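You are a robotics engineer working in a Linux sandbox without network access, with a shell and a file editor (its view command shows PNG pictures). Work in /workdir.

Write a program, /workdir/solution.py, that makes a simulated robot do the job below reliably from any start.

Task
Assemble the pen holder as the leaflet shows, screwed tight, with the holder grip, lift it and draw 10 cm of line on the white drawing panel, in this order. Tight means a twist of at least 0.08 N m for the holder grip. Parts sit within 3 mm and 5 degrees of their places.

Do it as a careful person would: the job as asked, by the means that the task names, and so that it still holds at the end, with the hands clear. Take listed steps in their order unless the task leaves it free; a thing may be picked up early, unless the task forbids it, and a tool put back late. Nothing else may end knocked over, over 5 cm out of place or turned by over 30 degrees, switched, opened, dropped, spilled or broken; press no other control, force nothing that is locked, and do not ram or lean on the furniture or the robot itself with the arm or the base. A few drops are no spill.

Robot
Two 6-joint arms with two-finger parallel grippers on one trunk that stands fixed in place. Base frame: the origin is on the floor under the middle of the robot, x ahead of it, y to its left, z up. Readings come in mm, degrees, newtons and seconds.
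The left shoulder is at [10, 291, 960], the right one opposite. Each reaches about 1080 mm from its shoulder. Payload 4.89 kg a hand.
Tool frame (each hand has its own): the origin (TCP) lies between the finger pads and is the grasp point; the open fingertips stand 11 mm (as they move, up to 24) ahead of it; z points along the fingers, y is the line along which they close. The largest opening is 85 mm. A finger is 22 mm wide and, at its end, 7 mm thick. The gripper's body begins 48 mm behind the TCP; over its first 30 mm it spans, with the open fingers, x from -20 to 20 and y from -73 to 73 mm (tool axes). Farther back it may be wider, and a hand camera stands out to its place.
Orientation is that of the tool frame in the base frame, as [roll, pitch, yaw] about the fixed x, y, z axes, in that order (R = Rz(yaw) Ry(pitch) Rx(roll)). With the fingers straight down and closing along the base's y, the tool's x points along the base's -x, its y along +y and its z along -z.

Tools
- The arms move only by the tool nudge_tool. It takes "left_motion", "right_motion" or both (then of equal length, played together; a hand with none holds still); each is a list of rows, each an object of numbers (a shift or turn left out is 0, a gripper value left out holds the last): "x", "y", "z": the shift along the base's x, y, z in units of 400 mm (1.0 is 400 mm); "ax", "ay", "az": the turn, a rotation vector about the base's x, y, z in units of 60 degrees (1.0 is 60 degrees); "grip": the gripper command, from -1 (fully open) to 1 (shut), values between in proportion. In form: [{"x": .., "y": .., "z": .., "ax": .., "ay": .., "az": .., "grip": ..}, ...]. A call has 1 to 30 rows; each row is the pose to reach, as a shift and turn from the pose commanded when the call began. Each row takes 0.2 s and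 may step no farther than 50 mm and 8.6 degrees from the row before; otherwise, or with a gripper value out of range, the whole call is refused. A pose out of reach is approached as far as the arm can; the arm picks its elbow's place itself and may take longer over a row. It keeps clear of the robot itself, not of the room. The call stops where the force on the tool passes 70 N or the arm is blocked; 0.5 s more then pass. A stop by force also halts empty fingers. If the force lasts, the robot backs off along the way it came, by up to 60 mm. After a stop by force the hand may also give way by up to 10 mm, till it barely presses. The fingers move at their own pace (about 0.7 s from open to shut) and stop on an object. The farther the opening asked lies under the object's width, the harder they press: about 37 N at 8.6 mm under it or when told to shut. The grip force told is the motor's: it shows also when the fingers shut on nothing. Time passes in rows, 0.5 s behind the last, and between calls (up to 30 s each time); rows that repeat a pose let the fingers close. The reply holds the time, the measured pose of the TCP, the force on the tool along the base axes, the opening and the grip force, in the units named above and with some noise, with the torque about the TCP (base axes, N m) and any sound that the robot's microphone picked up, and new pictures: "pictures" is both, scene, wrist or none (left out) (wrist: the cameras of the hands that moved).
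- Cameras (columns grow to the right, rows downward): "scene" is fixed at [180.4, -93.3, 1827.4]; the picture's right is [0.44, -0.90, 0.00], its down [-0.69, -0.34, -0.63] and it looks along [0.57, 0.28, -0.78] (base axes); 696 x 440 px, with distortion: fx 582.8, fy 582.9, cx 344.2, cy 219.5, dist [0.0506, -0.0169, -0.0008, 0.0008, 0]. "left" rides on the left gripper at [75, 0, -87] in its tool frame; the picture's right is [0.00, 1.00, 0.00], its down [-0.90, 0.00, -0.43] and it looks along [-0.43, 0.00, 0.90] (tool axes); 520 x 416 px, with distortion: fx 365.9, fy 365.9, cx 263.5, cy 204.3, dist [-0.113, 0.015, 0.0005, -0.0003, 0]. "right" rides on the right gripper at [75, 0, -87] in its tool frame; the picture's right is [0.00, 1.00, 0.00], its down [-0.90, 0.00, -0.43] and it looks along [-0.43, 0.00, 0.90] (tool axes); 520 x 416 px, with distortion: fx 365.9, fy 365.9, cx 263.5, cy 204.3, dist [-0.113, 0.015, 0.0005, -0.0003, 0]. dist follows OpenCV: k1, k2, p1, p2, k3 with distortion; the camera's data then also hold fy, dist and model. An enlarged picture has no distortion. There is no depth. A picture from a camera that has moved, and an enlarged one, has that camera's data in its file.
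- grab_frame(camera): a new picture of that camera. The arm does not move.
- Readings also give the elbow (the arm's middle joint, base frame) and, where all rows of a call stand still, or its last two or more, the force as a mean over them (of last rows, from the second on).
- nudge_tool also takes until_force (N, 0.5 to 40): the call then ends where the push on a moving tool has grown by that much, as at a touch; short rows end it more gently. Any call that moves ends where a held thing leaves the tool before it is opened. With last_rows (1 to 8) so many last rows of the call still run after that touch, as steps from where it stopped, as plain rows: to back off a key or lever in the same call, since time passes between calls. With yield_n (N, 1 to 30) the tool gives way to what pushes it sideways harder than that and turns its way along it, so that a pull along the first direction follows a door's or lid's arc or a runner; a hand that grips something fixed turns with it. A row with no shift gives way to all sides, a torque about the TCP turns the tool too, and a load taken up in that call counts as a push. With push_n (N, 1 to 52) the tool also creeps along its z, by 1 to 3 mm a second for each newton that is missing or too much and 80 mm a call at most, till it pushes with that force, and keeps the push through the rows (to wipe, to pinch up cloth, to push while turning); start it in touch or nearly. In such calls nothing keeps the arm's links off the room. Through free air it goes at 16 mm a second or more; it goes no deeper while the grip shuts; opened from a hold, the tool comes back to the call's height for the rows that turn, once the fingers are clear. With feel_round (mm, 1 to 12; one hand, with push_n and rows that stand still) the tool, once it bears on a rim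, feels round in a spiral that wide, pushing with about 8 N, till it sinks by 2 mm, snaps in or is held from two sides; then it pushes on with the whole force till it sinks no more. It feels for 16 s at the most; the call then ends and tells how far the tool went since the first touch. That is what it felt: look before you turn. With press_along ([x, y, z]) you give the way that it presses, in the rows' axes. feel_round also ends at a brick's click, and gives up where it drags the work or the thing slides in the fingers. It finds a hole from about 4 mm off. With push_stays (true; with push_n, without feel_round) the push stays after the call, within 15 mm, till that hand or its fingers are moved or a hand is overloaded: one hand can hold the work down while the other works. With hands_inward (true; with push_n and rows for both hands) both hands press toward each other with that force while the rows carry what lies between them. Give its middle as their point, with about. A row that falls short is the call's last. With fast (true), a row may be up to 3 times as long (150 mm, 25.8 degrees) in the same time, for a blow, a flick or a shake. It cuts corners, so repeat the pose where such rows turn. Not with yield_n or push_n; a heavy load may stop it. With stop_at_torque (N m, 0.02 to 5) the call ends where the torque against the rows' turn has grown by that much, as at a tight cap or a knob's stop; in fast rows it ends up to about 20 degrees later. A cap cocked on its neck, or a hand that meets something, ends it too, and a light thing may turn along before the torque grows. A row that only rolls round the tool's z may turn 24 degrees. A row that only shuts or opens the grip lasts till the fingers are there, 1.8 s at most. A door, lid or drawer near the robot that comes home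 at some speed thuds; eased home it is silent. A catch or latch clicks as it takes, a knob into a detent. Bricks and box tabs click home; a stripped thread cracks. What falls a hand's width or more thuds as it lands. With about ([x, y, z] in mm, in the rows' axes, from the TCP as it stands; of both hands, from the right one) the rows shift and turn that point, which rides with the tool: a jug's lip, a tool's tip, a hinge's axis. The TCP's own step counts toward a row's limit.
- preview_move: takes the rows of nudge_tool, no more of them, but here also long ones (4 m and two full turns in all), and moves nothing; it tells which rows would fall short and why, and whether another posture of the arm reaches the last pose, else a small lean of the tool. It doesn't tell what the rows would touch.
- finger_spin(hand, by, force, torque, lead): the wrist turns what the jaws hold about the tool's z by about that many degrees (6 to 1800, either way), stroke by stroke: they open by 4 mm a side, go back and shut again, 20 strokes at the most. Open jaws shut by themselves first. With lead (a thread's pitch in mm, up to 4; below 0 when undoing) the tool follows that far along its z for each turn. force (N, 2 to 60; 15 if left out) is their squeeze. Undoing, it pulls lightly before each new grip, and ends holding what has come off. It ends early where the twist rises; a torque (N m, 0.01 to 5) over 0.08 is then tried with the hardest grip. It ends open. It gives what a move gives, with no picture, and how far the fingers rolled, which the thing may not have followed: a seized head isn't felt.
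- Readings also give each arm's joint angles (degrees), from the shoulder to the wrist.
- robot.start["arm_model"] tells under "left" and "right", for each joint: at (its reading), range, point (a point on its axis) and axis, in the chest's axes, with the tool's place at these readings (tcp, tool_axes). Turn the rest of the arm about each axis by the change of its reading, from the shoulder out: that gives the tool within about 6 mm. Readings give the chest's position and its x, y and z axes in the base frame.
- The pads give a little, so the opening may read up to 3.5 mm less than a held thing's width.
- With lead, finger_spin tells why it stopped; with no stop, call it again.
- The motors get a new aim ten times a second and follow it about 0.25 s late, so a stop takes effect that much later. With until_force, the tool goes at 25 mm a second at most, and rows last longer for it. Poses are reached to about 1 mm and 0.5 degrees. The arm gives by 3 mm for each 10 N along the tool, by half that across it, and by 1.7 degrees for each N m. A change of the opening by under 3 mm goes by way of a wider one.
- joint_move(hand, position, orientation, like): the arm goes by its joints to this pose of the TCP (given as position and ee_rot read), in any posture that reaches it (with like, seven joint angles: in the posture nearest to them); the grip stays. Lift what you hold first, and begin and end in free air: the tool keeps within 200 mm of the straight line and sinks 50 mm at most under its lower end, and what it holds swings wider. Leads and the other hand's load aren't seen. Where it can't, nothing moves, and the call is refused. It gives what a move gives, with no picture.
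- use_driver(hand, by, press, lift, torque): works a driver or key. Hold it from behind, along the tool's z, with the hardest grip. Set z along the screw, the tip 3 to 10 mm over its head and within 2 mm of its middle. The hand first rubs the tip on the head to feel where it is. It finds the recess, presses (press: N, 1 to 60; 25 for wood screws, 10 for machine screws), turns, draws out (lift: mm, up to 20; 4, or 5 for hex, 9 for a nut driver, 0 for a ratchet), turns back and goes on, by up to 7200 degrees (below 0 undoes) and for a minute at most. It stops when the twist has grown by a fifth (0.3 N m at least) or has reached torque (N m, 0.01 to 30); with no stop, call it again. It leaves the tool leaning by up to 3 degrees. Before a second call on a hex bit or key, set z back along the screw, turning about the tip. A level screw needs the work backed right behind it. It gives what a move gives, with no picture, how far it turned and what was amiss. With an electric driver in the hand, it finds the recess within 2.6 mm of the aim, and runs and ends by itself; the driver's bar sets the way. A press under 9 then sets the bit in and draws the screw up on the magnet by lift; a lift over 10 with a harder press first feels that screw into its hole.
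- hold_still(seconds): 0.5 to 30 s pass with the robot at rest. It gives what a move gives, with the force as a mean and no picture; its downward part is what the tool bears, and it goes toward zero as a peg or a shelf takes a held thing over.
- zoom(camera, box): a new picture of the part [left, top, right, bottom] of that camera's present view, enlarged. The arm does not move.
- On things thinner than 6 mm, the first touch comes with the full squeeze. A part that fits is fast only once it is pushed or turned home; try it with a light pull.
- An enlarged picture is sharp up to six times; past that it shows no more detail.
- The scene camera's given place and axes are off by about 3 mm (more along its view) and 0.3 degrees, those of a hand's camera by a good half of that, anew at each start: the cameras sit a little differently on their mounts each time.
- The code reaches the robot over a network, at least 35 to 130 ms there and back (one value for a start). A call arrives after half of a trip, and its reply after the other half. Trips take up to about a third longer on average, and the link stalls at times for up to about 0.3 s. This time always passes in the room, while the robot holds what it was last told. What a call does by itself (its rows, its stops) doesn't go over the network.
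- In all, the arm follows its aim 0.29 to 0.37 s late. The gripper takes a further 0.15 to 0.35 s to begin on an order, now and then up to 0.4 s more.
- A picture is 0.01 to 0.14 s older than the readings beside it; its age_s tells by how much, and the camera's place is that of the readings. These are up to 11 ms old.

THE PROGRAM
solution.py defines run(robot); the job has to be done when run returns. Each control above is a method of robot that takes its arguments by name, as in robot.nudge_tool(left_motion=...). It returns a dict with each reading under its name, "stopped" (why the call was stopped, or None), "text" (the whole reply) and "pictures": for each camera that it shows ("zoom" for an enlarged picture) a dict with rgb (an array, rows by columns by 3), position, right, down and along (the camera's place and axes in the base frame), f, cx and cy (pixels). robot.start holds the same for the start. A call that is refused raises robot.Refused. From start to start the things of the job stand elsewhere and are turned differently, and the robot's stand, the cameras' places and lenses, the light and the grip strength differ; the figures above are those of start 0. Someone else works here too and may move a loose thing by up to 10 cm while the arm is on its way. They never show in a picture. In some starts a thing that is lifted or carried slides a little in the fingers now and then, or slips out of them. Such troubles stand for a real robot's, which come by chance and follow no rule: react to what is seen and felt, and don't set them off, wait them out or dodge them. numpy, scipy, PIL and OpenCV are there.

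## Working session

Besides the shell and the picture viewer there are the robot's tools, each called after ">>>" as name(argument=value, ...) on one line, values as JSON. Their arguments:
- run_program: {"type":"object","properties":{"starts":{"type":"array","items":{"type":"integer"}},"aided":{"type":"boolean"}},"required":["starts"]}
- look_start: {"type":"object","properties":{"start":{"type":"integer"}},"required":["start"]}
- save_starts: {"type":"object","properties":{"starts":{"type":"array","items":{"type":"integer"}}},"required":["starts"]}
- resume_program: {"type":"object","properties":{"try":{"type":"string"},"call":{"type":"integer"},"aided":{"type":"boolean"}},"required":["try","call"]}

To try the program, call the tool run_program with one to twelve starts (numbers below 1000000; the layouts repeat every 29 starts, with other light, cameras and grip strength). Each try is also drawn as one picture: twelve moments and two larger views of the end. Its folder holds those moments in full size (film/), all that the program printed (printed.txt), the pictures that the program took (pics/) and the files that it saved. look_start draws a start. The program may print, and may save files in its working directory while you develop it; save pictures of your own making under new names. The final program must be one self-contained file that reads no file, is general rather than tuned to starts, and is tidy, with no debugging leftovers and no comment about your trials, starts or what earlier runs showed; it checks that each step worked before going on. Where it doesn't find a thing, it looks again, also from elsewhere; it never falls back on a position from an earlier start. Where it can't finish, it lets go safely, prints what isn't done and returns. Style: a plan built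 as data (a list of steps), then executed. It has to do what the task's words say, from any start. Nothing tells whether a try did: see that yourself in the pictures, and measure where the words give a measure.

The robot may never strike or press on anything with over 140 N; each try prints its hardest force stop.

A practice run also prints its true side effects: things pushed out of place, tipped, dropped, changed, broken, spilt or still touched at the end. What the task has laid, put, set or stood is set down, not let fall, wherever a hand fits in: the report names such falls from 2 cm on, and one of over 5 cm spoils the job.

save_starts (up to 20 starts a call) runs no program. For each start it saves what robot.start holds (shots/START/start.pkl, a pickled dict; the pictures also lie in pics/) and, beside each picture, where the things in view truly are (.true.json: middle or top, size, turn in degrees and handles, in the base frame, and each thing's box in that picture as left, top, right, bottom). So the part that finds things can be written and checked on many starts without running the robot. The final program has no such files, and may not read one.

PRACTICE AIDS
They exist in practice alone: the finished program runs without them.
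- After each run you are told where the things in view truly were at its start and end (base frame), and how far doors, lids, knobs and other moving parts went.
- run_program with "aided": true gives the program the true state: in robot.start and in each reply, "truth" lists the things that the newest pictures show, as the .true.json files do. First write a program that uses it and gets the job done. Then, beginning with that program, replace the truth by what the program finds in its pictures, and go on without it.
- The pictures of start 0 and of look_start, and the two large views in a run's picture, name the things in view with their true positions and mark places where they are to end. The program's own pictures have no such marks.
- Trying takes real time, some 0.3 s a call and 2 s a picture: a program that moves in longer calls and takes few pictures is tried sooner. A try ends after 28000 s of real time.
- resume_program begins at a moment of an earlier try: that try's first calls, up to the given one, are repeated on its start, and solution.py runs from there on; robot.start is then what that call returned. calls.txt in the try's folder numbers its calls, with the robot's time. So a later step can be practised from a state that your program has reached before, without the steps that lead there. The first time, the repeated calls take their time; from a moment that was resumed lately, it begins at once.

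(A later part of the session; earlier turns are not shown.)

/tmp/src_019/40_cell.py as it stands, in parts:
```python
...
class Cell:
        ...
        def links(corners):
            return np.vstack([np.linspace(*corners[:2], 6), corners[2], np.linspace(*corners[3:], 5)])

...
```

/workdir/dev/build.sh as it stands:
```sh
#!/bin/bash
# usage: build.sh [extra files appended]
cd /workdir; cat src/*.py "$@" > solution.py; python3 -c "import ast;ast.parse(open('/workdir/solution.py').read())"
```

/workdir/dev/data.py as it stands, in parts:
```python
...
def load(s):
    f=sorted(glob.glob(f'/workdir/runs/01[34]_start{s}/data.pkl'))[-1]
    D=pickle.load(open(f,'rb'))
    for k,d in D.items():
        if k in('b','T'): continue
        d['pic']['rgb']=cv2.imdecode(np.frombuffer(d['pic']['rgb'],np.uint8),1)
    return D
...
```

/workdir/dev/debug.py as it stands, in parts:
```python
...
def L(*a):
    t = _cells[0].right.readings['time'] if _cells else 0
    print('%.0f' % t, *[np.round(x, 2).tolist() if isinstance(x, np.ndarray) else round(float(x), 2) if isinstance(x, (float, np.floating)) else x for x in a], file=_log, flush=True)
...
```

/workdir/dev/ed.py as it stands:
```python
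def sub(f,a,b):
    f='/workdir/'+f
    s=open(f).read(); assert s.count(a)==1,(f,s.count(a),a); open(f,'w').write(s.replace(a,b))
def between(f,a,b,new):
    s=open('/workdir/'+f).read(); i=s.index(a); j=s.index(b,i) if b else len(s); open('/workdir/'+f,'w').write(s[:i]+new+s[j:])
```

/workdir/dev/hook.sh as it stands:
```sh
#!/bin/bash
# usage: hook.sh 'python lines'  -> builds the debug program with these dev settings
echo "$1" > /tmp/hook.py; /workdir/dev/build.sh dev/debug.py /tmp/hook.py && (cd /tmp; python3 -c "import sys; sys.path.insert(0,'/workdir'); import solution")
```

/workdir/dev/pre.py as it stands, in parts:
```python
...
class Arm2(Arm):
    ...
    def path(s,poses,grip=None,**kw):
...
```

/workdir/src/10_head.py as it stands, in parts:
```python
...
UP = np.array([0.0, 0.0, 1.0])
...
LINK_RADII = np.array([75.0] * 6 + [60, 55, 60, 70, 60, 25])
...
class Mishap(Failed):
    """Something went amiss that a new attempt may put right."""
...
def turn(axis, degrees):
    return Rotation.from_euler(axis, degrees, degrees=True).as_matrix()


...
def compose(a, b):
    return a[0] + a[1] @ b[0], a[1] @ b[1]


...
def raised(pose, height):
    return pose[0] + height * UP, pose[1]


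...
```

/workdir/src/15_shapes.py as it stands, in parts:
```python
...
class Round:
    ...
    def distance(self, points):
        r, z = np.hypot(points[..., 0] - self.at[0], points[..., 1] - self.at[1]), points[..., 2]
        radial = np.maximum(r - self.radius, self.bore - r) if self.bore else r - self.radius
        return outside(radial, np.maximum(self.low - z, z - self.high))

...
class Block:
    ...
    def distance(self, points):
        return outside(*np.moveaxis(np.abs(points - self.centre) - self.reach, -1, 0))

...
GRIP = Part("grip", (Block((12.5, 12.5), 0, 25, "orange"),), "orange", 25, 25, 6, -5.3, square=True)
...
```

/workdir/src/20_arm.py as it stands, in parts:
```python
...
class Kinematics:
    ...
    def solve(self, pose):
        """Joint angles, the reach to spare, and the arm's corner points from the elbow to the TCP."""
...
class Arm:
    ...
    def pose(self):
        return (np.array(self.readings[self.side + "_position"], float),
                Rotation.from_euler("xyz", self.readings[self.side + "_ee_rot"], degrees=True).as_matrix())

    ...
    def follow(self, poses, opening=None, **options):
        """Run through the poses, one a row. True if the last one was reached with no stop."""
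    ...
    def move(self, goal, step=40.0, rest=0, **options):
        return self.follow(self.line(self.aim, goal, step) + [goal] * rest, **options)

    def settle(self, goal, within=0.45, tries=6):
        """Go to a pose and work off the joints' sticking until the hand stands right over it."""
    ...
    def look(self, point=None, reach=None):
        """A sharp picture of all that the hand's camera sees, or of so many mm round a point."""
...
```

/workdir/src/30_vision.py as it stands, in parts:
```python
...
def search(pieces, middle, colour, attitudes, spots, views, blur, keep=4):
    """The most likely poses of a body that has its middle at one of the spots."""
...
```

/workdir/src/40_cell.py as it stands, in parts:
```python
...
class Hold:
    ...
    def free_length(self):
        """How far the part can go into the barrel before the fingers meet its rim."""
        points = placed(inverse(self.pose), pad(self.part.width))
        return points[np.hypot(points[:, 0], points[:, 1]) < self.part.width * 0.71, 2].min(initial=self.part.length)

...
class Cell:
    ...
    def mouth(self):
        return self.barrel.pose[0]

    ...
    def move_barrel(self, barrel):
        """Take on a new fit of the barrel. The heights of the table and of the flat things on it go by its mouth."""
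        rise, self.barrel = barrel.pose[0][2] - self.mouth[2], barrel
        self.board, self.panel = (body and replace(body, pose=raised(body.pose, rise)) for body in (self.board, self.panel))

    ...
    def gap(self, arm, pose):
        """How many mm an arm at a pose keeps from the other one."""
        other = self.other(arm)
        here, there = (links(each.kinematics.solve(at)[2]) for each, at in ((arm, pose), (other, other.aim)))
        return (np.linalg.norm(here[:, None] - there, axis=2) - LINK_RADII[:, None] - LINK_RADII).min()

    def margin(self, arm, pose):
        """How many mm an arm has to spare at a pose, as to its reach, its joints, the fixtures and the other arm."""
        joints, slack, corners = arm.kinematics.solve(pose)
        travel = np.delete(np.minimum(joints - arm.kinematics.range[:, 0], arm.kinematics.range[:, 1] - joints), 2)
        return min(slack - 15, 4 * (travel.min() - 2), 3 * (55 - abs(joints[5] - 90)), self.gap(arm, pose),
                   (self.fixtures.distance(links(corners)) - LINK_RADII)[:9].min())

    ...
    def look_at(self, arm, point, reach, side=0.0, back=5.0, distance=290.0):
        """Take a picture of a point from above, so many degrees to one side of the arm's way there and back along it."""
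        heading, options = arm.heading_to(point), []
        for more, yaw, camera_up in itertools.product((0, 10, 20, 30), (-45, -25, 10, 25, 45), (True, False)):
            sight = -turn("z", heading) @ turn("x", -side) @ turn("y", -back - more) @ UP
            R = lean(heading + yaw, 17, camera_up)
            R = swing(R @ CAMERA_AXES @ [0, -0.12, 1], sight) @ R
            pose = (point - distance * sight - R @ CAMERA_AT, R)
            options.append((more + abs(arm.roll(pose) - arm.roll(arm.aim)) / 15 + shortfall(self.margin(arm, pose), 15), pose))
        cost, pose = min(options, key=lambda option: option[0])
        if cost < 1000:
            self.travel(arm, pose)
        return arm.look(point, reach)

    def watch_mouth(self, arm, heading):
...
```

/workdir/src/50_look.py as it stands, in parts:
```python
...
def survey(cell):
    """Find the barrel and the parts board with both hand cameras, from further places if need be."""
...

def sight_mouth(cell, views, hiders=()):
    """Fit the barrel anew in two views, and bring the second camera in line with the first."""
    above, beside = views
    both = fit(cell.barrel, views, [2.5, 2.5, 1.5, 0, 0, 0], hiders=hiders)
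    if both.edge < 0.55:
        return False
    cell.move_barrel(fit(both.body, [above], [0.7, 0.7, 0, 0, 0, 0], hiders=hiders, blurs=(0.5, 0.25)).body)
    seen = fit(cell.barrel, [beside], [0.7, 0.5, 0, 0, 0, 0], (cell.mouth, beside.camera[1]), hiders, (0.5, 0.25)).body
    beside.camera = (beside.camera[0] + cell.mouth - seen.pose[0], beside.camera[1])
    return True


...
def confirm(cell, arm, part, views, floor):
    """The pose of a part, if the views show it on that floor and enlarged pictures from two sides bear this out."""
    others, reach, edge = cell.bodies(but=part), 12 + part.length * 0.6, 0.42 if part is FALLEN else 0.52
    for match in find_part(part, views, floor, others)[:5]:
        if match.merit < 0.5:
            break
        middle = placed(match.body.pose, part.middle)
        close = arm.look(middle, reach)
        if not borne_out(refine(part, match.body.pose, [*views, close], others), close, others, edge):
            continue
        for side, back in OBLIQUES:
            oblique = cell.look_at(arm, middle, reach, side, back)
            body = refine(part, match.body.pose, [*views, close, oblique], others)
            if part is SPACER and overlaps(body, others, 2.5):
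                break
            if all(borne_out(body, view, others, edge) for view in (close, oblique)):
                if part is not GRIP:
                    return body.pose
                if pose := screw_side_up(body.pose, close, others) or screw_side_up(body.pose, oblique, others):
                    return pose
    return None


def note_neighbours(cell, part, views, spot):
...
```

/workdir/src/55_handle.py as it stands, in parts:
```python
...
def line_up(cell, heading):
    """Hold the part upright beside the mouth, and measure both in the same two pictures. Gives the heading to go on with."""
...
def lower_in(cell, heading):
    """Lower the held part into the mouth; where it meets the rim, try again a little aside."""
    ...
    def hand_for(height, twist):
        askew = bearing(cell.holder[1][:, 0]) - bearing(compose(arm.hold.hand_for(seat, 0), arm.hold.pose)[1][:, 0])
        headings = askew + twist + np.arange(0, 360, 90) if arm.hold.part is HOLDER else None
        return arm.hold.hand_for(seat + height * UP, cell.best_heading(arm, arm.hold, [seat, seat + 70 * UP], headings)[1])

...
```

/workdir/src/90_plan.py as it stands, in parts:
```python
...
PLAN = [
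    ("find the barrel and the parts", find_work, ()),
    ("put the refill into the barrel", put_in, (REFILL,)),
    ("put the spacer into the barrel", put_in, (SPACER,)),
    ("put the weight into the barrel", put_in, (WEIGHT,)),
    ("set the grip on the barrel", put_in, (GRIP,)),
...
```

```bash
cd /workdir && for r in 020_start16 021_start4 024_start70 027_start40 027_start42 022_start10; do echo == $r; grep "RAISE\|located" runs/$r/log.txt | cut -c1-150 | head -14; done
```

```text
== 020_start16
31 located refill [788.71, 2.32, 954.64] axis [0.0, 0.0, 1.0] true ([789.0, 2.0, 955.0], 0)
85 located spacer [678.73, -12.36, 885.34] axis [0.48, 0.88, 0.0] true ([679.0, -12.0, 886.0], 90)
129 RAISE the fingers did not get hold of the spacer
148 located spacer [755.1, -124.57, 874.03] axis [0.26, -0.08, 0.96] true ([620.0, 57.0, 886.0], 90)
170 RAISE no hand can get at the spacer
188 located spacer [619.14, 56.97, 885.67] axis [0.48, 0.88, 0.0] true ([620.0, 57.0, 886.0], 90)
232 located weight [819.67, -27.46, 913.54] axis [0.0, 0.0, 1.0] true ([820.0, -27.0, 914.0], 0)
266 RAISE the weight is not in its place
388 RAISE the weight is not to be seen
410 located grip [744.58, -76.69, 913.54] axis [0.0, 0.0, 1.0] true ([745.0, -76.0, 914.0], 0)
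== 021_start4
48 located refill [806.26, -164.84, 955.39] axis [0.0, 0.0, 1.0] true ([807.0, -165.0, 955.0], 0)
99 located spacer [781.56, -224.48, 909.42] axis [0.0, 0.0, 1.0] true ([781.0, -225.0, 910.0], 0)
135 located weight [750.85, -170.44, 913.51] axis [0.0, 0.0, 1.0] true ([751.0, -171.0, 914.0], 0)
170 located grip [722.41, -199.67, 913.81] axis [0.0, 0.0, 1.0] true ([722.0, -200.0, 914.0], 0)
410 RAISE the holder has slipped out of the fingers
449 located holder [806.32, 111.89, 897.62] axis [0.97, 0.24, 0.0] true ([805.0, 112.0, 899.0], 91)
460 RAISE the holder is no longer where it was seen
471 RAISE the left arm was stopped on its way: None
484 RAISE the left arm was stopped on its way: None
497 RAISE the left arm was stopped on its way: None
511 RAISE the left arm was stopped on its way: None
511 RAISE 6 attempts failed
== 024_start70
41 located refill [831.36, -147.79, 955.02] axis [0.0, 0.0, 1.0] true ([831.0, -148.0, 955.0], 0)
94 located spacer [840.28, -211.19, 910.15] axis [0.0, 0.0, 1.0] true ([840.0, -211.0, 910.0], 0)
133 located weight [816.38, -124.1, 913.74] axis [0.0, 0.0, 1.0] true ([816.0, -123.0, 914.0], 0)
186 located grip [756.71, -185.1, 915.75] axis [-0.09, -0.08, 0.99] true ([756.0, -185.0, 916.0], 7)
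190 RAISE the grip is no longer where it was seen
219 located grip [823.45, -188.19, 914.19] axis [0.0, 0.0, 1.0] true ([823.0, -188.0, 914.0], 0)
== 027_start40
47 located refill [654.64, -120.88, 954.84] axis [0.0, 0.0, 1.0] true ([654.0, -121.0, 955.0], 0)
102 located spacer [626.18, -107.47, 907.07] axis [0.63, 0.78, 0.0] true ([626.0, -107.0, 908.0], 90)
177 located spacer [467.85, -17.82, 885.37] axis [0.71, 0.71, 0.0] true ([468.0, -18.0, 886.0], 90)
236 located weight [623.87, -195.07, 914.0] axis [0.0, 0.0, 1.0] true ([624.0, -195.0, 914.0], 0)
264 RAISE forced drop
298 located weight [644.97, -62.58, 885.2] axis [0.53, 0.85, 0.0] true ([645.0, -63.0, 886.0], 90)
357 located grip [590.54, -185.02, 914.41] axis [0.0, 0.0, 1.0] true ([591.0, -185.0, 914.0], 0)
602 RAISE forced drop
646 located holder [616.02, 175.19, 894.33] axis [-0.8, 0.6, 0.0] true ([617.0, 174.0, 897.0], 93)
651 RAISE the holder is no longer where it was seen
686 located holder [616.38, 174.56, 896.08] axis [-0.8, 0.6, -0.06] true ([617.0, 174.0, 897.0], 93)
== 027_start42
56 located refill [845.72, -18.86, 955.9] axis [0.0, 0.0, 1.0] true ([846.0, -19.0, 955.0], 0)
125 located spacer [819.98, -77.29, 909.39] axis [0.0, 0.0, 1.0] true ([820.0, -78.0, 910.0], 0)
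182 located weight [796.23, 24.38, 913.83] axis [0.0, 0.0, 1.0] true ([796.0, 24.0, 914.0], 0)
239 located grip [761.32, -50.89, 914.47] axis [0.0, 0.0, 1.0] true ([761.0, -51.0, 914.0], 0)
261 RAISE forced drop
309 located grip [762.12, -51.49, 914.47] axis [0.0, 0.0, 1.0] true ([762.0, -52.0, 914.0], 0)
547 RAISE forced drop
590 located holder [666.57, 370.49, 897.44] axis [-0.99, 0.12, 0.0] true ([668.0, 370.0, 899.0], 91)
595 RAISE the holder is no longer where it was seen
630 located holder [666.68, 370.55, 898.44] axis [-0.99, 0.12, 0.0] true ([668.0, 370.0, 899.0], 91)
== 022_start10
46 located refill [789.49, -137.94, 954.81] axis [0.0, 0.0, 1.0] true ([790.0, -138.0, 955.0], 0)
97 located spacer [788.57, -202.02, 909.74] axis [0.0, 0.0, 1.0] true ([789.0, -202.0, 910.0], 0)
146 located weight [792.78, -168.98, 913.51] axis [0.0, 0.0, 1.0] true ([793.0, -169.0, 914.0], 0)
189 located grip [705.53, -212.03, 914.22] axis [0.0, 0.0, 1.0] true ([706.0, -212.0, 914.0], 0)
451 RAISE forced drop
500 located holder [778.55, 98.66, 898.87] axis [-0.87, -0.5, -0.03] true ([780.0, 99.0, 900.0], 92)
524 RAISE the fingers did not get hold of the holder
584 RAISE the left arm did not get through: it fell short
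641 RAISE the left arm did not get through: it fell short
696 located holder [778.86, 98.84, 898.64] axis [-0.87, -0.49, -0.03] true ([780.0, 99.0, 900.0], 92)
```

```bash
cd /workdir && cat > /tmp/moved.py <<'E'
import glob,pickle,numpy as np
for f in sorted(glob.glob('/workdir/runs/02[1-8]_*/dump.pkl')):
    D=pickle.load(open(f,'rb')); seen={}; out=[]
    for k,d in enumerate(D):
        for t in d.get('truth') or []:
            n=t['name']; c=np.array(t['centre'],float)
            part=any(w in n for w in ('refill','spacer','weight','holder grip','holder barrel'))
            if n in seen and np.linalg.norm(c-seen[n])>8:
                short=[w for w in ('refill','spacer','weight','grip') if w in n]
                if not part: out.append((k,n,seen[n].tolist(),c.tolist()))
                elif short and short[0] in d['waiting'] and c[2]<965 and seen[n][2]<965 and np.linalg.norm(c[:2]-d['mouth'][:2])>5 and abs(c[0]-d['mouth'][0]+215)>15: out.append((k,n,seen[n].tolist(),c.tolist()))
            seen[n]=c
    if out: print(f.split('/')[-2],out)
print(sorted(seen))
E
python3 /tmp/moved.py
```

```text
024_start70 [(11, 'holder grip', [756.0, -185.0, 916.0], [823.0, -188.0, 914.0])]
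024_start71 [(1, 'pen', [809.0, 467.0, 894.0], [1018.0, -230.0, 961.0]), (2, 'pen', [1018.0, -230.0, 961.0], [809.0, 467.0, 894.0]), (4, 'pen', [809.0, 467.0, 894.0], [1018.0, -230.0, 961.0]), (5, 'pen', [1018.0, -230.0, 961.0], [809.0, 467.0, 894.0]), (7, 'pen', [809.0, 467.0, 894.0], [1018.0, -230.0, 961.0]), (8, 'pen', [1018.0, -230.0, 961.0], [809.0, 467.0, 894.0]), (10, 'pen', [809.0, 467.0, 894.0], [1018.0, -230.0, 961.0]), (11, 'pen', [1018.0, -230.0, 961.0], [809.0, 467.0, 894.0])]
024_start81 [(1, 'pen', [859.0, 417.0, 894.0], [1068.0, -280.0, 961.0]), (2, 'pen', [1068.0, -280.0, 961.0], [859.0, 417.0, 894.0]), (4, 'pen', [859.0, 417.0, 894.0], [1068.0, -280.0, 961.0]), (5, 'pen', [1068.0, -280.0, 961.0], [859.0, 417.0, 894.0]), (7, 'pen', [859.0, 417.0, 894.0], [1068.0, -280.0, 961.0]), (8, 'pen', [1068.0, -280.0, 961.0], [859.0, 417.0, 894.0]), (10, 'pen', [859.0, 417.0, 894.0], [1068.0, -280.0, 961.0]), (11, 'pen', [1068.0, -280.0, 961.0], [859.0, 417.0, 894.0])]
026_start65 [(1, 'pen', [759.0, 417.0, 894.0], [968.0, -280.0, 961.0]), (2, 'pen', [968.0, -280.0, 961.0], [759.0, 417.0, 894.0]), (4, 'pen', [759.0, 417.0, 894.0], [968.0, -280.0, 961.0]), (5, 'pen', [968.0, -280.0, 961.0], [759.0, 417.0, 894.0]), (7, 'pen', [759.0, 417.0, 894.0], [968.0, -280.0, 961.0]), (8, 'pen', [968.0, -280.0, 961.0], [759.0, 417.0, 894.0]), (10, 'pen', [759.0, 417.0, 894.0], [968.0, -280.0, 961.0]), (11, 'pen', [968.0, -280.0, 961.0], [759.0, 417.0, 894.0])]
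027_start40 [(10, 'brass weight', [624.0, -195.0, 914.0], [645.0, -63.0, 886.0])]
027_start42 [(1, 'pen', [809.0, 467.0, 894.0], [1018.0, -230.0, 961.0]), (2, 'pen', [1018.0, -230.0, 961.0], [809.0, 467.0, 894.0]), (4, 'pen', [809.0, 467.0, 894.0], [1018.0, -230.0, 961.0]), (5, 'pen', [1018.0, -230.0, 961.0], [809.0, 467.0, 894.0]), (7, 'pen', [809.0, 467.0, 894.0], [1018.0, -230.0, 961.0]), (8, 'pen', [1018.0, -230.0, 961.0], [809.0, 467.0, 894.0]), (10, 'pen', [809.0, 467.0, 894.0], [1018.0, -230.0, 961.0]), (11, 'pen', [1018.0, -230.0, 961.0], [809.0, 467.0, 894.0]), (12, 'pen', [809.0, 467.0, 894.0], [1018.0, -230.0, 961.0]), (13, 'pen', [1018.0, -230.0, 961.0], [809.0, 467.0, 894.0])]
027_start43 [(5, 'spacer', [804.0, -182.0, 910.0], [814.0, -124.0, 910.0])]
028_start44 [(12, 'holder grip', [622.0, -231.0, 914.0], [613.0, -111.0, 892.0])]
028_start46 [(5, 'spacer', [641.0, -99.0, 910.0], [651.0, -55.0, 908.0])]
028_start47 [(8, 'brass weight', [752.0, -96.0, 914.0], [715.0, 70.0, 902.0]), (13, 'pen', [809.0, 417.0, 894.0], [1018.0, -280.0, 961.0]), (14, 'pen', [1018.0, -280.0, 961.0], [809.0, 417.0, 894.0]), (16, 'brass weight', [715.0, 70.0, 902.0], [717.0, 79.0, 902.0])]
028_start50 [(8, 'brass weight', [716.0, 3.0, 914.0], [579.0, 284.0, 886.0])]
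028_start51 [(11, 'holder grip', [726.0, -162.0, 917.0], [722.0, -190.0, 917.0])]
['assembly stand', 'board eraser', 'brass weight', 'circle stencil', 'cube pallet', 'drawing frame', 'felt refill', 'holder barrel', 'holder grip', 'leaflet', 'light knob', 'loop wand', 'main switch', 'pen', 'pen cap', 'pen holder parts board', 'ruler', 'spacer', 'spiral contour stand', 'spiral front clamp lever', 'spiral rear clamp lever', 'wand switch', 'wavy contour stand', 'wavy front clamp lever', 'wavy rear clamp lever', 'white drawing panel']
```

```bash
cd /workdir && ls shots/3 shots/3/pics; cat > /tmp/moved2.py <<'E'
import glob,pickle,json,re,numpy as np
def start(s):
    out={}
    for f in glob.glob(f'/workdir/shots/{s%29}/pics/*.true.json'):
        d=json.load(open(f)); d=d if isinstance(d,list) else d.get('things',d)
        for t in d: out.setdefault(t['name'],np.array(t.get('centre') or t.get('top'),float))
    return out
n=0
for f in sorted(glob.glob('/workdir/runs/0[12]*_*/log.txt')):
    s=int(re.search(r'start(\d+)',f)[1]); S=start(s); done=set(); out=[]
    for l in open(f):
        if m:=re.search(r'located (\w+) .*true \((\[.*?\])',l):
            if m[1] in done or m[1]=='holder': continue
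            done.add(m[1]); k=[n for n in S if m[1] in n and 'board' not in n]
            if k and np.linalg.norm(S[k[0]]-json.loads(m[2]))>5: out.append((l.split()[0],m[1],S[k[0]].tolist(),m[2]))
    n+=bool(done)
    if out: print(f.split('/')[-2],out)
print(n)
E
python3 /tmp/moved2.py
```

```text
shots/3:
pics
start.pkl

shots/3/pics:
000_left.json
000_left.png
000_left.true.json
000_right.json
000_right.png
000_right.true.json
000_scene.json
000_scene.png
000_scene.true.json
51
```

```bash
cd /workdir && cat > /tmp/e1.py <<'E'
import sys; sys.path.insert(0,'/workdir/dev')
from ed import *
between('src/55_handle.py', 'def lower_in(cell, heading):', 'def plan_strokes', '''def lower_in(cell, heading):
    """Lower the held part into the mouth; where it meets the rim, try again a little aside."""
    arm, part = cell.right, cell.right.hold.part

    def reached():
        return cell.mouth[2] - compose(arm.pose, arm.hold.pose)[0][2]

    for attempt in range(12):
        afresh = attempt % 3 == 0
        if afresh:
            heading = line_up(cell, heading)
        depth = 2 - part.seat if part is GRIP else min(arm.hold.free_length() - 0.5, -part.seat)
        enough = 2.6 if part is GRIP else min(max(depth - 2, 1.5), 40)
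        if depth < 2:
            raise Mishap(f"too little of the {part.name} stands out of the fingers")
        aside = 0.8 * turn("z", 144 * attempt)[:, 0] * (not afresh)
        arm.settle(arm.hold.hand_for(cell.mouth + aside + (8 if part is GRIP else 3) * UP, heading))
        arm.move(raised(arm.aim, reached() - depth), step=4, rest=1, until_force=5)
        if part is GRIP and 0.3 < reached() < 4:
            arm.follow([arm.aim] * 5, push_n=9, press_along=[0, 0, -1])
        if reached() > enough:
            return
        arm.move(raised(arm.aim, reached() + 10), step=10)
    raise Mishap(f"the {part.name} does not go onto the barrel")


''')
E
cat dev/ed.py; grep -n "def \(margin\|gap\|route\|travel\)" src/40_cell.py
```

```text
def sub(f,a,b):
    f='/workdir/'+f
    s=open(f).read(); assert s.count(a)==1,(f,s.count(a),a); open(f,'w').write(s.replace(a,b))
def between(f,a,b,new):
    s=open('/workdir/'+f).read(); i=s.index(a); j=s.index(b,i) if b else len(s); open('/workdir/'+f,'w').write(s[:i]+new+s[j:])
153:    def gap(self, arm, pose):
159:    def margin(self, arm, pose):
170:    def route(self, arm, goal):
185:    def travel(self, arm, goal):
```

```bash
cd /workdir && sed -i 's/if part is GRIP and 0.3 < reached() < 4:/if part is GRIP and reached() < 4:/' /tmp/e1.py && cat >> /tmp/e1.py <<'E'
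sub('src/40_cell.py', '''    def margin(self, arm, pose):''', '''    def leeway(self, corners):
        """How many mm an arm with these corner points keeps from the fixtures."""
        return (self.fixtures.distance(links(corners)) - LINK_RADII)[:9].min()

    def margin(self, arm, pose):''')
sub('src/40_cell.py', '''3 * (55 - abs(joints[5] - 90)), self.gap(arm, pose),
                   (self.fixtures.distance(links(corners)) - LINK_RADII)[:9].min())''', '''3 * (55 - abs(joints[5] - 90)), self.gap(arm, pose), self.leeway(corners))''')
sub('src/40_cell.py', '''    def travel(self, arm, goal):
        """Go to a pose; if the other arm is in the way, both draw back first."""
        for may_make_way in (goal is not self.berths[arm], False):
            route = self.route(arm, goal)
''', '''    def passable(self, arm, route):
        """Whether a route keeps an arm off the fixtures, or at least brings it no nearer to them."""
        leeways = [self.leeway(arm.kinematics.solve(pose)[2]) for pose in (arm.aim, *route)]
        return min(leeways) > min(0, leeways[0]) - 15

    def travel(self, arm, goal):
        """Go to a pose; if the other arm is in the way, both draw back first."""
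        for may_make_way in (goal is not self.berths[arm], False):
            route = self.route(arm, goal)
            if not self.passable(arm, route):
                raise Mishap(f"the {arm.side} arm has no clear way")
''')
sub('src/40_cell.py', '''        cost, pose = min(options, key=lambda option: option[0])
        if cost < 1000:
            self.travel(arm, pose)
        return arm.look(point, reach)
''', '''        for cost, pose in sorted(options, key=lambda option: option[0]):
            if cost < 1000 and self.passable(arm, self.route(arm, pose)):
                self.travel(arm, pose)
                break
        return arm.look(point, reach)
''')
sub('src/50_look.py', '''def sight_mouth(cell''', '''def follow_stand(cell):
    """Look whether the barrel's stand has been moved, and if so go by its new place."""
    known, shift = cell.barrel, np.zeros(3)
    with contextlib.suppress(Mishap):
        survey(cell)
        shift = (cell.mouth - known.pose[0]) * [1, 1, 0]
    cell.move_barrel(replace(known, pose=(known.pose[0] + shift, known.pose[1])) if np.linalg.norm(shift) > 6 else known)


def sight_mouth(cell''')
sub('src/50_look.py', '''            return pose
    raise Mishap(f"the {part.name} is not to be seen")
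''', '''            return pose
    follow_stand(cell)
    raise Mishap(f"the {part.name} is not to be seen")
''')
E
python3 /tmp/e1.py && grep -n "route .* margin" runs/02[4-8]*/log.txt | awk '{print $0}' | cut -c1-140 | head -30
```

```text
runs/024_start69/log.txt:127:329   route right _dropping gap 230.73 margin -4.57 at goal 25.64
runs/024_start69/log.txt:200:622   route left _dropping gap -0.61 margin -0.61 at goal 60.49
runs/024_start69/log.txt:218:678   route right _dropping gap -2.4 margin -2.4 at goal 7.05
runs/026_start69/log.txt:110:275   route right _dropping gap 251.0 margin -4.58 at goal 25.6
runs/027_start40/log.txt:92:236   route right _dropping gap 236.83 margin -1.07 at goal 29.44
runs/027_start40/log.txt:131:357   route right _dropping gap 231.12 margin -4.73 at goal 25.44
runs/027_start43/log.txt:193:613   route right _dropping gap -15.84 margin -15.84 at goal -8.36
runs/028_start46/log.txt:70:200   route right _dropping gap 98.16 margin -0.17 at goal 33.67
runs/028_start50/log.txt:96:273   route right _dropping gap 116.82 margin -6.07 at goal 31.15
runs/028_start50/log.txt:101:295   route right _dropping gap -42.1 margin -42.1 at goal 43.35
runs/028_start50/log.txt:102:298   route right _dropping gap 159.24 margin -4.45 at goal 127.64
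runs/028_start50/log.txt:152:494   route right _dropping gap 303.88 margin -1.29 at goal 42.96
runs/028_start50/log.txt:154:498   route right _dropping gap 461.41 margin -70.12 at goal 5.72
runs/028_start50/log.txt:157:504   route right _dropping gap 353.48 margin -27.74 at goal 127.64
```

```bash
cd /workdir && cat > /tmp/e2.py <<'E'
import sys; sys.path.insert(0,'/workdir/dev')
from ed import *
sub('src/40_cell.py', '''        for may_make_way in (goal is not self.berths[arm], False):
            route = self.route(arm, goal)
            if not self.passable(arm, route):
''', '''        parking = goal is self.berths[arm]
        for may_make_way in (not parking, False):
            route = self.route(arm, goal)
            if not (parking or self.passable(arm, route)):
''')
E
python3 /tmp/e2.py
cat > dev/shift.py <<'E'
_co3 = carry_out
def carry_out(cell, action, arguments):
    k = [(a, b) for _, a, b in PLAN].index((action, arguments))
    if k in SHIFTS:
        d = np.array([*SHIFTS.pop(k), 0.0]); L('SHIFT BELIEF', d)
        mv = lambda p: p and (p[0] + d, p[1])
        cell.barrel = replace(cell.barrel, pose=mv(cell.barrel.pose)); cell.topmost = mv(cell.topmost); cell.holder = mv(cell.holder)
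    return _co3(cell, action, arguments)
E
dev/hook.sh "SHIFTS={2:(-30,50),5:(40,-45),6:(-50,-40)}
$(cat dev/shift.py)"
```

```text
(no output)
```

>>> run_program(starts=[52,53], aided=true)

```text
start 52: the program ran to its end; ended at 3904 s after 1790 calls; force stops 0; side effects: none; picture: runs/034_start52/film.png
truly, at the start (base frame, mm): felt refill middle [884.0, -50.0, 955.0], turned -91.0 degrees; spacer middle [883.0, -114.0, 910.0], turned -91.0 degrees; brass weight middle [854.0, -126.0, 914.0], turned 86.0 degrees; holder grip middle [831.0, -54.0, 917.0], turned -54.0 degrees; white drawing panel middle [848.0, 318.0, 884.0], turned -90.0 degrees; holder barrel middle [790.0, 80.0, 975.0], turned -90.0 degrees
truly, at the end (base frame, mm): felt refill middle [790.0, 80.0, 951.0], turned -90.0 degrees; holder grip middle [790.0, 80.0, 1043.0], turned -46.0 degrees; white drawing panel middle [848.0, 318.0, 884.0], turned -90.0 degrees
truly, parts that move: wavy front clamp lever turns from 0 (shut) to 90 (open) degrees: -0 at the start, -0 to -0 on the way, -0 at the end; main switch turns from 0 (shut) to 90 (open) degrees: 90 at the start, 90 to 90 on the way, 90 at the end; wavy rear clamp lever turns from 0 (shut) to 90 (open) degrees: -0 at the start, -0 to -0 on the way, -0 at the end; wand switch slides from 0 (shut) to 8 (open) mm: 0 at the start, 0 to 0 on the way, 0 at the end
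Mishap: the weight has slipped out of the fingers.
Mishap: the weight has slipped out of the fingers.
Mishap: the grip does not screw home.
Mishap: the grip does not screw home.
Mishap: the grip does not screw home.
Mishap: the grip does not screw home.
Mishap: the grip does not screw home.
Mishap: the grip does not screw home.
Mishap: the grip is no longer where it was seen.
Mishap: the grip does not screw home.
Mishap: the grip does not screw home.
Mishap: the grip does not screw home.
Stopped: 10 attempts failed. Not done: screw the grip tight; lift the holder and draw the line; leave the holder in its stand; take the hands away.

start 53: the program ran to its end; ended at 2947 s after 1482 calls; force stops 0; side effects: none; picture: runs/034_start53/film.png
truly, at the start (base frame, mm): felt refill middle [841.0, -19.0, 955.0], turned -77.0 degrees; spacer middle [797.0, -43.0, 910.0], turned 141.0 degrees; brass weight middle [748.0, -13.0, 914.0], turned 45.0 degrees; holder grip middle [793.0, -96.0, 914.0], turned -77.0 degrees; white drawing panel middle [898.0, 368.0, 884.0], turned -90.0 degrees; ruler middle [772.0, -278.0, 882.0], turned -88.0 degrees
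truly, at the end (base frame, mm): felt refill middle [840.0, 130.0, 951.0], turned -56.0 degrees; spacer middle [840.0, 130.0, 1009.0], turned -130.0 degrees; brass weight middle [841.0, 130.0, 1029.0], turned 54.0 degrees; holder grip middle [840.0, 130.0, 1043.0], turned -44.0 degrees; white drawing panel middle [898.0, 368.0, 884.0], turned -90.0 degrees
truly, parts that move: wavy front clamp lever turns from 0 (shut) to 90 (open) degrees: -0 at the start, -0 to -0 on the way, -0 at the end; main switch turns from 0 (shut) to 90 (open) degrees: 90 at the start, 90 to 90 on the way, 90 at the end; wavy rear clamp lever turns from 0 (shut) to 90 (open) degrees: -0 at the start, -0 to -0 on the way, -0 at the end; wand switch slides from 0 (shut) to 8 (open) mm: 0 at the start, 0 to 0 on the way, 0 at the end; reset button slides from 0 (shut) to 4 (open) mm: -0 at the start, -0 to -0 on the way, -0 at the end; light knob turns from 0 (shut) to 90 (open) degrees: 90 at the start, 90 to 90 on the way, 90 at the end; emergency stop slides from 0 (shut) to 8 (open) mm: 0 at the start, 0 to 0 on the way, 0 at the end
Mishap: the grip does not screw home.
Mishap: the grip does not screw home.
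Mishap: the grip does not screw home.
Mishap: the grip does not screw home.
Mishap: the grip does not screw home.
Mishap: the grip is no longer where it was seen.
Mishap: the grip does not screw home.
Mishap: the grip is no longer where it was seen.
Mishap: the left arm did not get through: it fell short.
Mishap: the grip is no longer where it was seen.
Stopped: 10 attempts failed. Not done: screw the grip tight; lift the holder and draw the line; leave the holder in its stand; take the hands away.
```

```bash
cd /workdir; grep -v "settled\|twist\|fit sight_mouth\|stop_at_torque': 0.1}" runs/034_start52/log.txt | cut -c1-200 | sed -n '30,150p'
```

```text
116 find_part grip [([834.0, -54.0, 914.0], 0, 0.6, 0.88), ([834.0, -54.0, 914.0], 0, 0.6, 0.88), ([860.0, -123.0, 914.0], 0, 0.11, 0.1), ([847.0, -123.0, 915.0], 0, 0.1, 0.1)]
116 find_part weight [([854.0, -126.0, 913.0], 0, 0.72, 0.79), ([854.0, -126.0, 913.0], 0, 0.72, 0.79), ([853.0, -124.0, 908.0], 90, 0.24, 0.55), ([857.0, -131.0, 908.0], 90, 0.24, 0.53)]
116 find_part spacer [([884.0, -113.0, 909.0], 0, 0.65, 0.75), ([845.0, -162.0, 886.0], 90, 0.29, 0.95), ([844.0, 36.0, 886.0], 90, 0.28, 0.95), ([779.0, 34.0, 886.0], 90, 0.25, 0.95)]
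116   fit confirm e 0.86 c 0.76 moved [-0.13, -0.28, 0.05] tilt 0.0
132   fit oblique e 0.86 c 0.76 moved [-0.22, -0.47, -0.03] tilt 0.0
132   fit oblique e 0.82 c 0.68 moved [0.2, 0.12, 0.08] tilt 0.0
132 located spacer [883.95, -113.47, 909.54] axis [0.0, 0.0, 1.0] true ([883.0, -113.0, 910.0], 0)
132 grasp spacer right cost 22.12 at [871.58, -116.17, 931.41] z [0.56, 0.12, -0.82] tilt 35.0 False heading 58.18 margin 23.21 open 21.0
140   fit pick_up e 0.74 c 0.77 moved [-0.09, 0.12, 0.0] tilt 0.0
147   follow right True None short by [-0.15, 1.24, 0.19] F [0.6, -0.6, -0.4] T [0.02, -0.01, -0.02] w 21.2 {'until_force': 6}
149   grip 0 11.6
155 mouth False [760.22, 130.4, 1036.04]
162 barrel [789.87, 79.52, 1034.52] 0.51 0.8
162 board [851.92, -82.15, 900.52] 0.53 0.77
162 panel [854.0, 325.79, 883.52] 0.69 0.89
185 mouth True [789.42, 79.84, 1035.53]
185   hold fits [0.67, 0.67, 0.67, 0.67, 0.66, 0.51]
185 hold spacer foot [791.23, 77.65, 1056.99] centre [791.2, 77.59, 1064.99] tilt 0.44 true ([791.0, 78.0, 1065.0], 0)
192   follow right True None short by [-0.52, -0.03, -1.17] F [0.4, 0.5, -0.6] T [0.05, -0.02, -0.01] w 11.6 {'until_force': 5}
203   sunk spacer [[51.0, 55.0, 55.0], [44.0, 42.0, 53.0]] 242.0
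203 seated spacer (np.float64(0.0), np.float64(0.0), np.float64(0.0)) true ([790.0, 80.0, 1009.0], 0)
203 SNAP call 80 step 3
216 board [852.84, -80.67, 901.53] 0.69 0.9
216 find_part grip [([834.0, -54.0, 914.0], 0, 0.59, 0.87), ([834.0, -54.0, 914.0], 0, 0.59, 0.87), ([852.0, -123.0, 914.0], 0, 0.11, 0.1)]
216 find_part weight [([855.0, -126.0, 913.0], 0, 0.64, 0.81), ([854.0, -124.0, 907.0], 90, 0.21, 0.56), ([858.0, -131.0, 907.0], 90, 0.21, 0.54)]
216   fit confirm e 0.86 c 0.84 moved [-0.07, -0.0, 0.04] tilt 0.0
222   fit oblique e 0.86 c 0.84 moved [-0.14, -0.26, 0.03] tilt 0.0
222   fit oblique e 0.79 c 0.77 moved [0.3, 0.13, 0.0] tilt 0.0
222 located weight [854.74, -125.88, 913.74] axis [0.0, 0.0, 1.0] true ([854.0, -126.0, 914.0], 0)
222 grasp weight right cost 17.03 at [842.35, -128.49, 936.11] z [0.56, 0.12, -0.82] tilt 35.0 False heading 44.43 margin 14.92 open 21.0
229   fit pick_up e 0.77 c 0.83 moved [-0.72, 0.2, 0.0] tilt 0.0
241   follow right True None short by [0.52, 0.72, 0.65] F [0.1, -0.1, 0.8] T [-0.01, -0.02, 0.02] w 21.2 {'until_force': 6}
242   grip 0 12.2
244 RAISE the weight has slipped out of the fingers
256 park both
265   fit sight_on_barrel e 0.22 c 0.0 moved [0.16, 0.11, -0.04] tilt 1.61
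265 seated weight None true ([876.0, -191.0, 886.0], 90)
289 board [852.49, -79.96, 901.53] 0.74 0.87
289 find_part grip [([834.0, -54.0, 915.0], 0, 0.41, 0.88), ([834.0, -54.0, 915.0], 0, 0.41, 0.88), ([880.0, -185.0, 892.0], 0, 0.1, 0.05)]
289 find_part weight [([876.0, -190.0, 886.0], 90, 0.55, 0.87), ([876.0, -190.0, 886.0], 90, 0.55, 0.87), ([875.0, -193.0, 891.0], 0, 0.13, 0.76), ([872.0, -186.0, 891.0], 0, 0.09, 0.73)]
289   fit confirm e 0.68 c 0.82 moved [0.01, -0.2, 0.07] tilt 90.0
295   fit oblique e 0.68 c 0.82 moved [0.03, -0.19, 0.07] tilt 90.0
295   fit oblique e 0.66 c 0.91 moved [0.03, -0.05, -0.05] tilt 90.0
295 located weight [875.91, -190.6, 886.26] axis [-0.21, 0.98, 0.0] true ([876.0, -191.0, 886.0], 90)
295 grasp weight right cost 1000.0
300 grasp weight right cost 1000.0
308 grasp weight right cost 48.13 at [870.59, -177.59, 906.61] z [0.27, -0.65, -0.71] tilt 135.0 True heading None margin 30.25 open 23.32
308 grasp weight left cost 52.6 at [868.42, -178.71, 906.61] z [0.38, -0.6, -0.71] tilt 135.0 True heading None margin 39.23 open 26.23
317   fit pick_up e 0.73 c 0.9 moved [-0.5, -0.91, 0.0] tilt 90.0
324   follow right True None short by [0.26, 0.64, -0.18] F [0.7, 0.4, 0.2] T [0.0, 0.0, 0.0] w 22.8 {'until_force': 6}
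326   grip 0 12.1
328 RAISE the weight has slipped out of the fingers
337 park both
346   fit sight_on_barrel e 0.15 c 0.0 moved [0.41, 0.75, -0.24] tilt 1.16
346 seated weight None true ([868.0, -183.0, 886.0], 90)
360 find_part weight [([870.0, -183.0, 885.0], 90, 0.56, 0.79), ([870.0, -184.0, 891.0], 0, 0.23, 0.83), ([867.0, -178.0, 892.0], 0, 0.22, 0.81), ([861.0, -181.0, 885.0], 90, 0.31, 0.34)]
360   fit confirm e 0.73 c 0.9 moved [-0.36, -0.26, 0.07] tilt 90.0
364   fit oblique e 0.74 c 0.9 moved [-0.41, -0.28, 0.08] tilt 90.0
364   fit oblique e 0.7 c 0.88 moved [0.69, 0.32, 0.11] tilt 90.0
364 located weight [869.43, -183.37, 884.81] axis [-0.5, 0.87, 0.0] true ([868.0, -183.0, 886.0], 90)
364 grasp weight right cost 45.3 at [860.76, -168.3, 906.31] z [0.29, -0.5, -0.82] tilt 55.0 True heading 44.43 margin 62.77 open 21.0
374   fit pick_up e 0.73 c 0.9 moved [-0.41, -0.75, 0.0] tilt 90.0
384   follow right True None short by [0.28, 0.62, 0.22] F [0.1, -0.3, 1.0] T [-0.02, 0.04, 0.02] w 21.1 {'until_force': 6}
385   grip 0 12.1
392 mouth True [789.77, 80.32, 1036.1]
392   hold fits [0.65, 0.66, 0.36, 0.65, 0.66, 0.66]
392 hold weight foot [757.18, 46.92, 1046.56] centre [756.95, 46.76, 1058.55] tilt 1.32 true ([757.0, 47.0, 1059.0], 1)
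402   follow right True None short by [0.13, 1.4, 0.28] F [0.0, 0.0, -0.5] T [0.01, 0.02, 0.0] w 12.1 {'until_force': 5}
408 seated weight (np.float64(0.0), np.float64(0.0), np.float64(0.0)) true ([790.0, 80.0, 1029.0], 0)
408 SNAP call 172 step 4
421 board [852.88, -80.34, 902.1] 0.72 0.9
421 find_part grip [([834.0, -54.0, 915.0], 0, 0.62, 0.86), ([834.0, -54.0, 915.0], 0, 0.61, 0.86)]
421   fit confirm e 0.86 c 0.95 moved [-0.34, -0.09, -0.08] tilt 8.01
426   fit oblique e 0.85 c 0.96 moved [-0.3, 0.1, -0.11] tilt 7.86
426   fit oblique e 0.89 c 0.97 moved [0.22, -0.13, -0.19] tilt 7.86
426 located grip [832.41, -53.82, 916.73] axis [0.12, -0.07, 0.99] true ([832.0, -54.0, 917.0], 9)
426 grasp grip right cost 2.74 at [826.79, -61.03, 936.22] z [0.23, 0.32, -0.92] tilt 25.0 True heading 44.44 margin 21.57 open 34.0
438   fit pick_up e 0.78 c 0.95 moved [-0.74, -0.04, 0.0] tilt 7.86
446   follow right True None short by [0.25, 0.35, 0.36] F [0.0, -0.1, -0.5] T [0.03, 0.0, 0.04] w 34.1 {'until_force': 6}
447   grip 0 25.3
451 mouth True [789.75, 80.14, 1035.94]
451   hold fits [0.77, 0.77, 0.77, 0.77, 0.77, 0.77]
451 hold grip foot [767.12, 57.87, 1049.04] centre [767.28, 57.9, 1061.54] tilt 0.75 true ([767.0, 58.0, 1062.0], 1)
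459   follow right True None short by [0.63, 1.02, -1.06] F [-0.3, 1.9, 2.6] T [0.1, 0.04, 0.02] w 25.3 {'until_force': 5}
465   fit sight_on_barrel e 0.83 c 0.95 moved [0.33, -0.55, -0.06] tilt 0.16
465 seated grip (np.float64(0.0), np.float64(0.2), np.float64(44.5)) true ([790.0, 80.0, 1043.0], 0)
465 SHIFT BELIEF [40.0, -45.0, 0.0]
465 SNAP call 204 step 5
473 strokes 20 -81.55 33.45
480   follow left True None short by [-0.35, 0.44, 0.16] F [-0.9, -1.2, 0.1] T [0.03, -0.03, 0.0] w 52.4 {'until_force': 6}
801   fit sight_on_barrel e 0.39 c 0.95 moved [-0.08, 0.07, 0.02] tilt 1.89
801 seated holder None true ([790.0, 80.0, 975.0], 0)
801 RAISE the grip does not screw home
812 park both
822   fit sight_on_barrel e 0.57 c 0.96 moved [-0.01, 0.0, -0.0] tilt 1.96
822 seated grip (np.float64(-6.4), np.float64(2.0), np.float64(44.0)) true ([790.0, 80.0, 1043.0], 0)
829 strokes 20 -81.55 33.45
836   follow left True None short by [-0.35, 0.64, 0.44] F [-0.5, 0.8, -0.5] T [-0.04, 0.04, 0.02] w 52.4 {'until_force': 6}
1161   fit sight_on_barrel e 0.47 c 0.98 moved [0.0, -0.01, 0.02] tilt 6.07
1161 seated holder (np.float64(-2.0), np.float64(6.1), np.float64(-20.5)) true ([790.0, 80.0, 975.0], 0)
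1161 RAISE the grip does not screw home
1172 park both
1182   fit sight_on_barrel e 0.57 c 0.96 moved [-0.0, 0.02, -0.01] tilt 1.73
1182 seated grip (np.float64(-6.1), np.float64(1.7), np.float64(44.0)) true ([790.0, 80.0, 1043.0], 0)
1189 strokes 20 -81.55 33.45
1196   follow left True None short by [0.25, 0.84, 0.84] F [-0.3, 0.5, -0.4] T [0.01, 0.03, 0.0] w 52.3 {'until_force': 6}
1514   fit sight_on_barrel e 0.38 c 0.95 moved [-0.04, 0.08, 0.01] tilt 1.55
1514 seated holder None true ([790.0, 80.0, 975.0], 0)
1514 RAISE the grip does not screw home
1526 park both
1535   fit sight_on_barrel e 0.57 c 0.96 moved [-0.02, 0.02, 0.0] tilt 1.97
1535 seated grip (np.float64(-6.4), np.float64(2.0), np.float64(43.8)) true ([790.0, 80.0, 1043.0], 0)
1542 strokes 20 -81.55 33.45
1549   follow left True None short by [-0.65, 0.34, 0.54] F [0.2, 0.0, 0.8] T [0.03, 0.02, 0.0] w 52.3 {'until_force': 6}
1879   fit sight_on_barrel e 0.47 c 0.98 moved [0.01, 0.02, 0.01] tilt 5.95
1879 seated holder (np.float64(-2.2), np.float64(5.9), np.float64(68.2)) true ([790.0, 80.0, 975.0], 0)
1879 RAISE the grip does not screw home
1890 park both
1899   fit sight_on_barrel e 0.56 c 0.96 moved [-0.04, 0.05, -0.0] tilt 1.73
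1899 seated grip (np.float64(-6.3), np.float64(1.7), np.float64(43.7)) true ([790.0, 80.0, 1043.0], 0)
1907 strokes 20 -81.55 33.45
```

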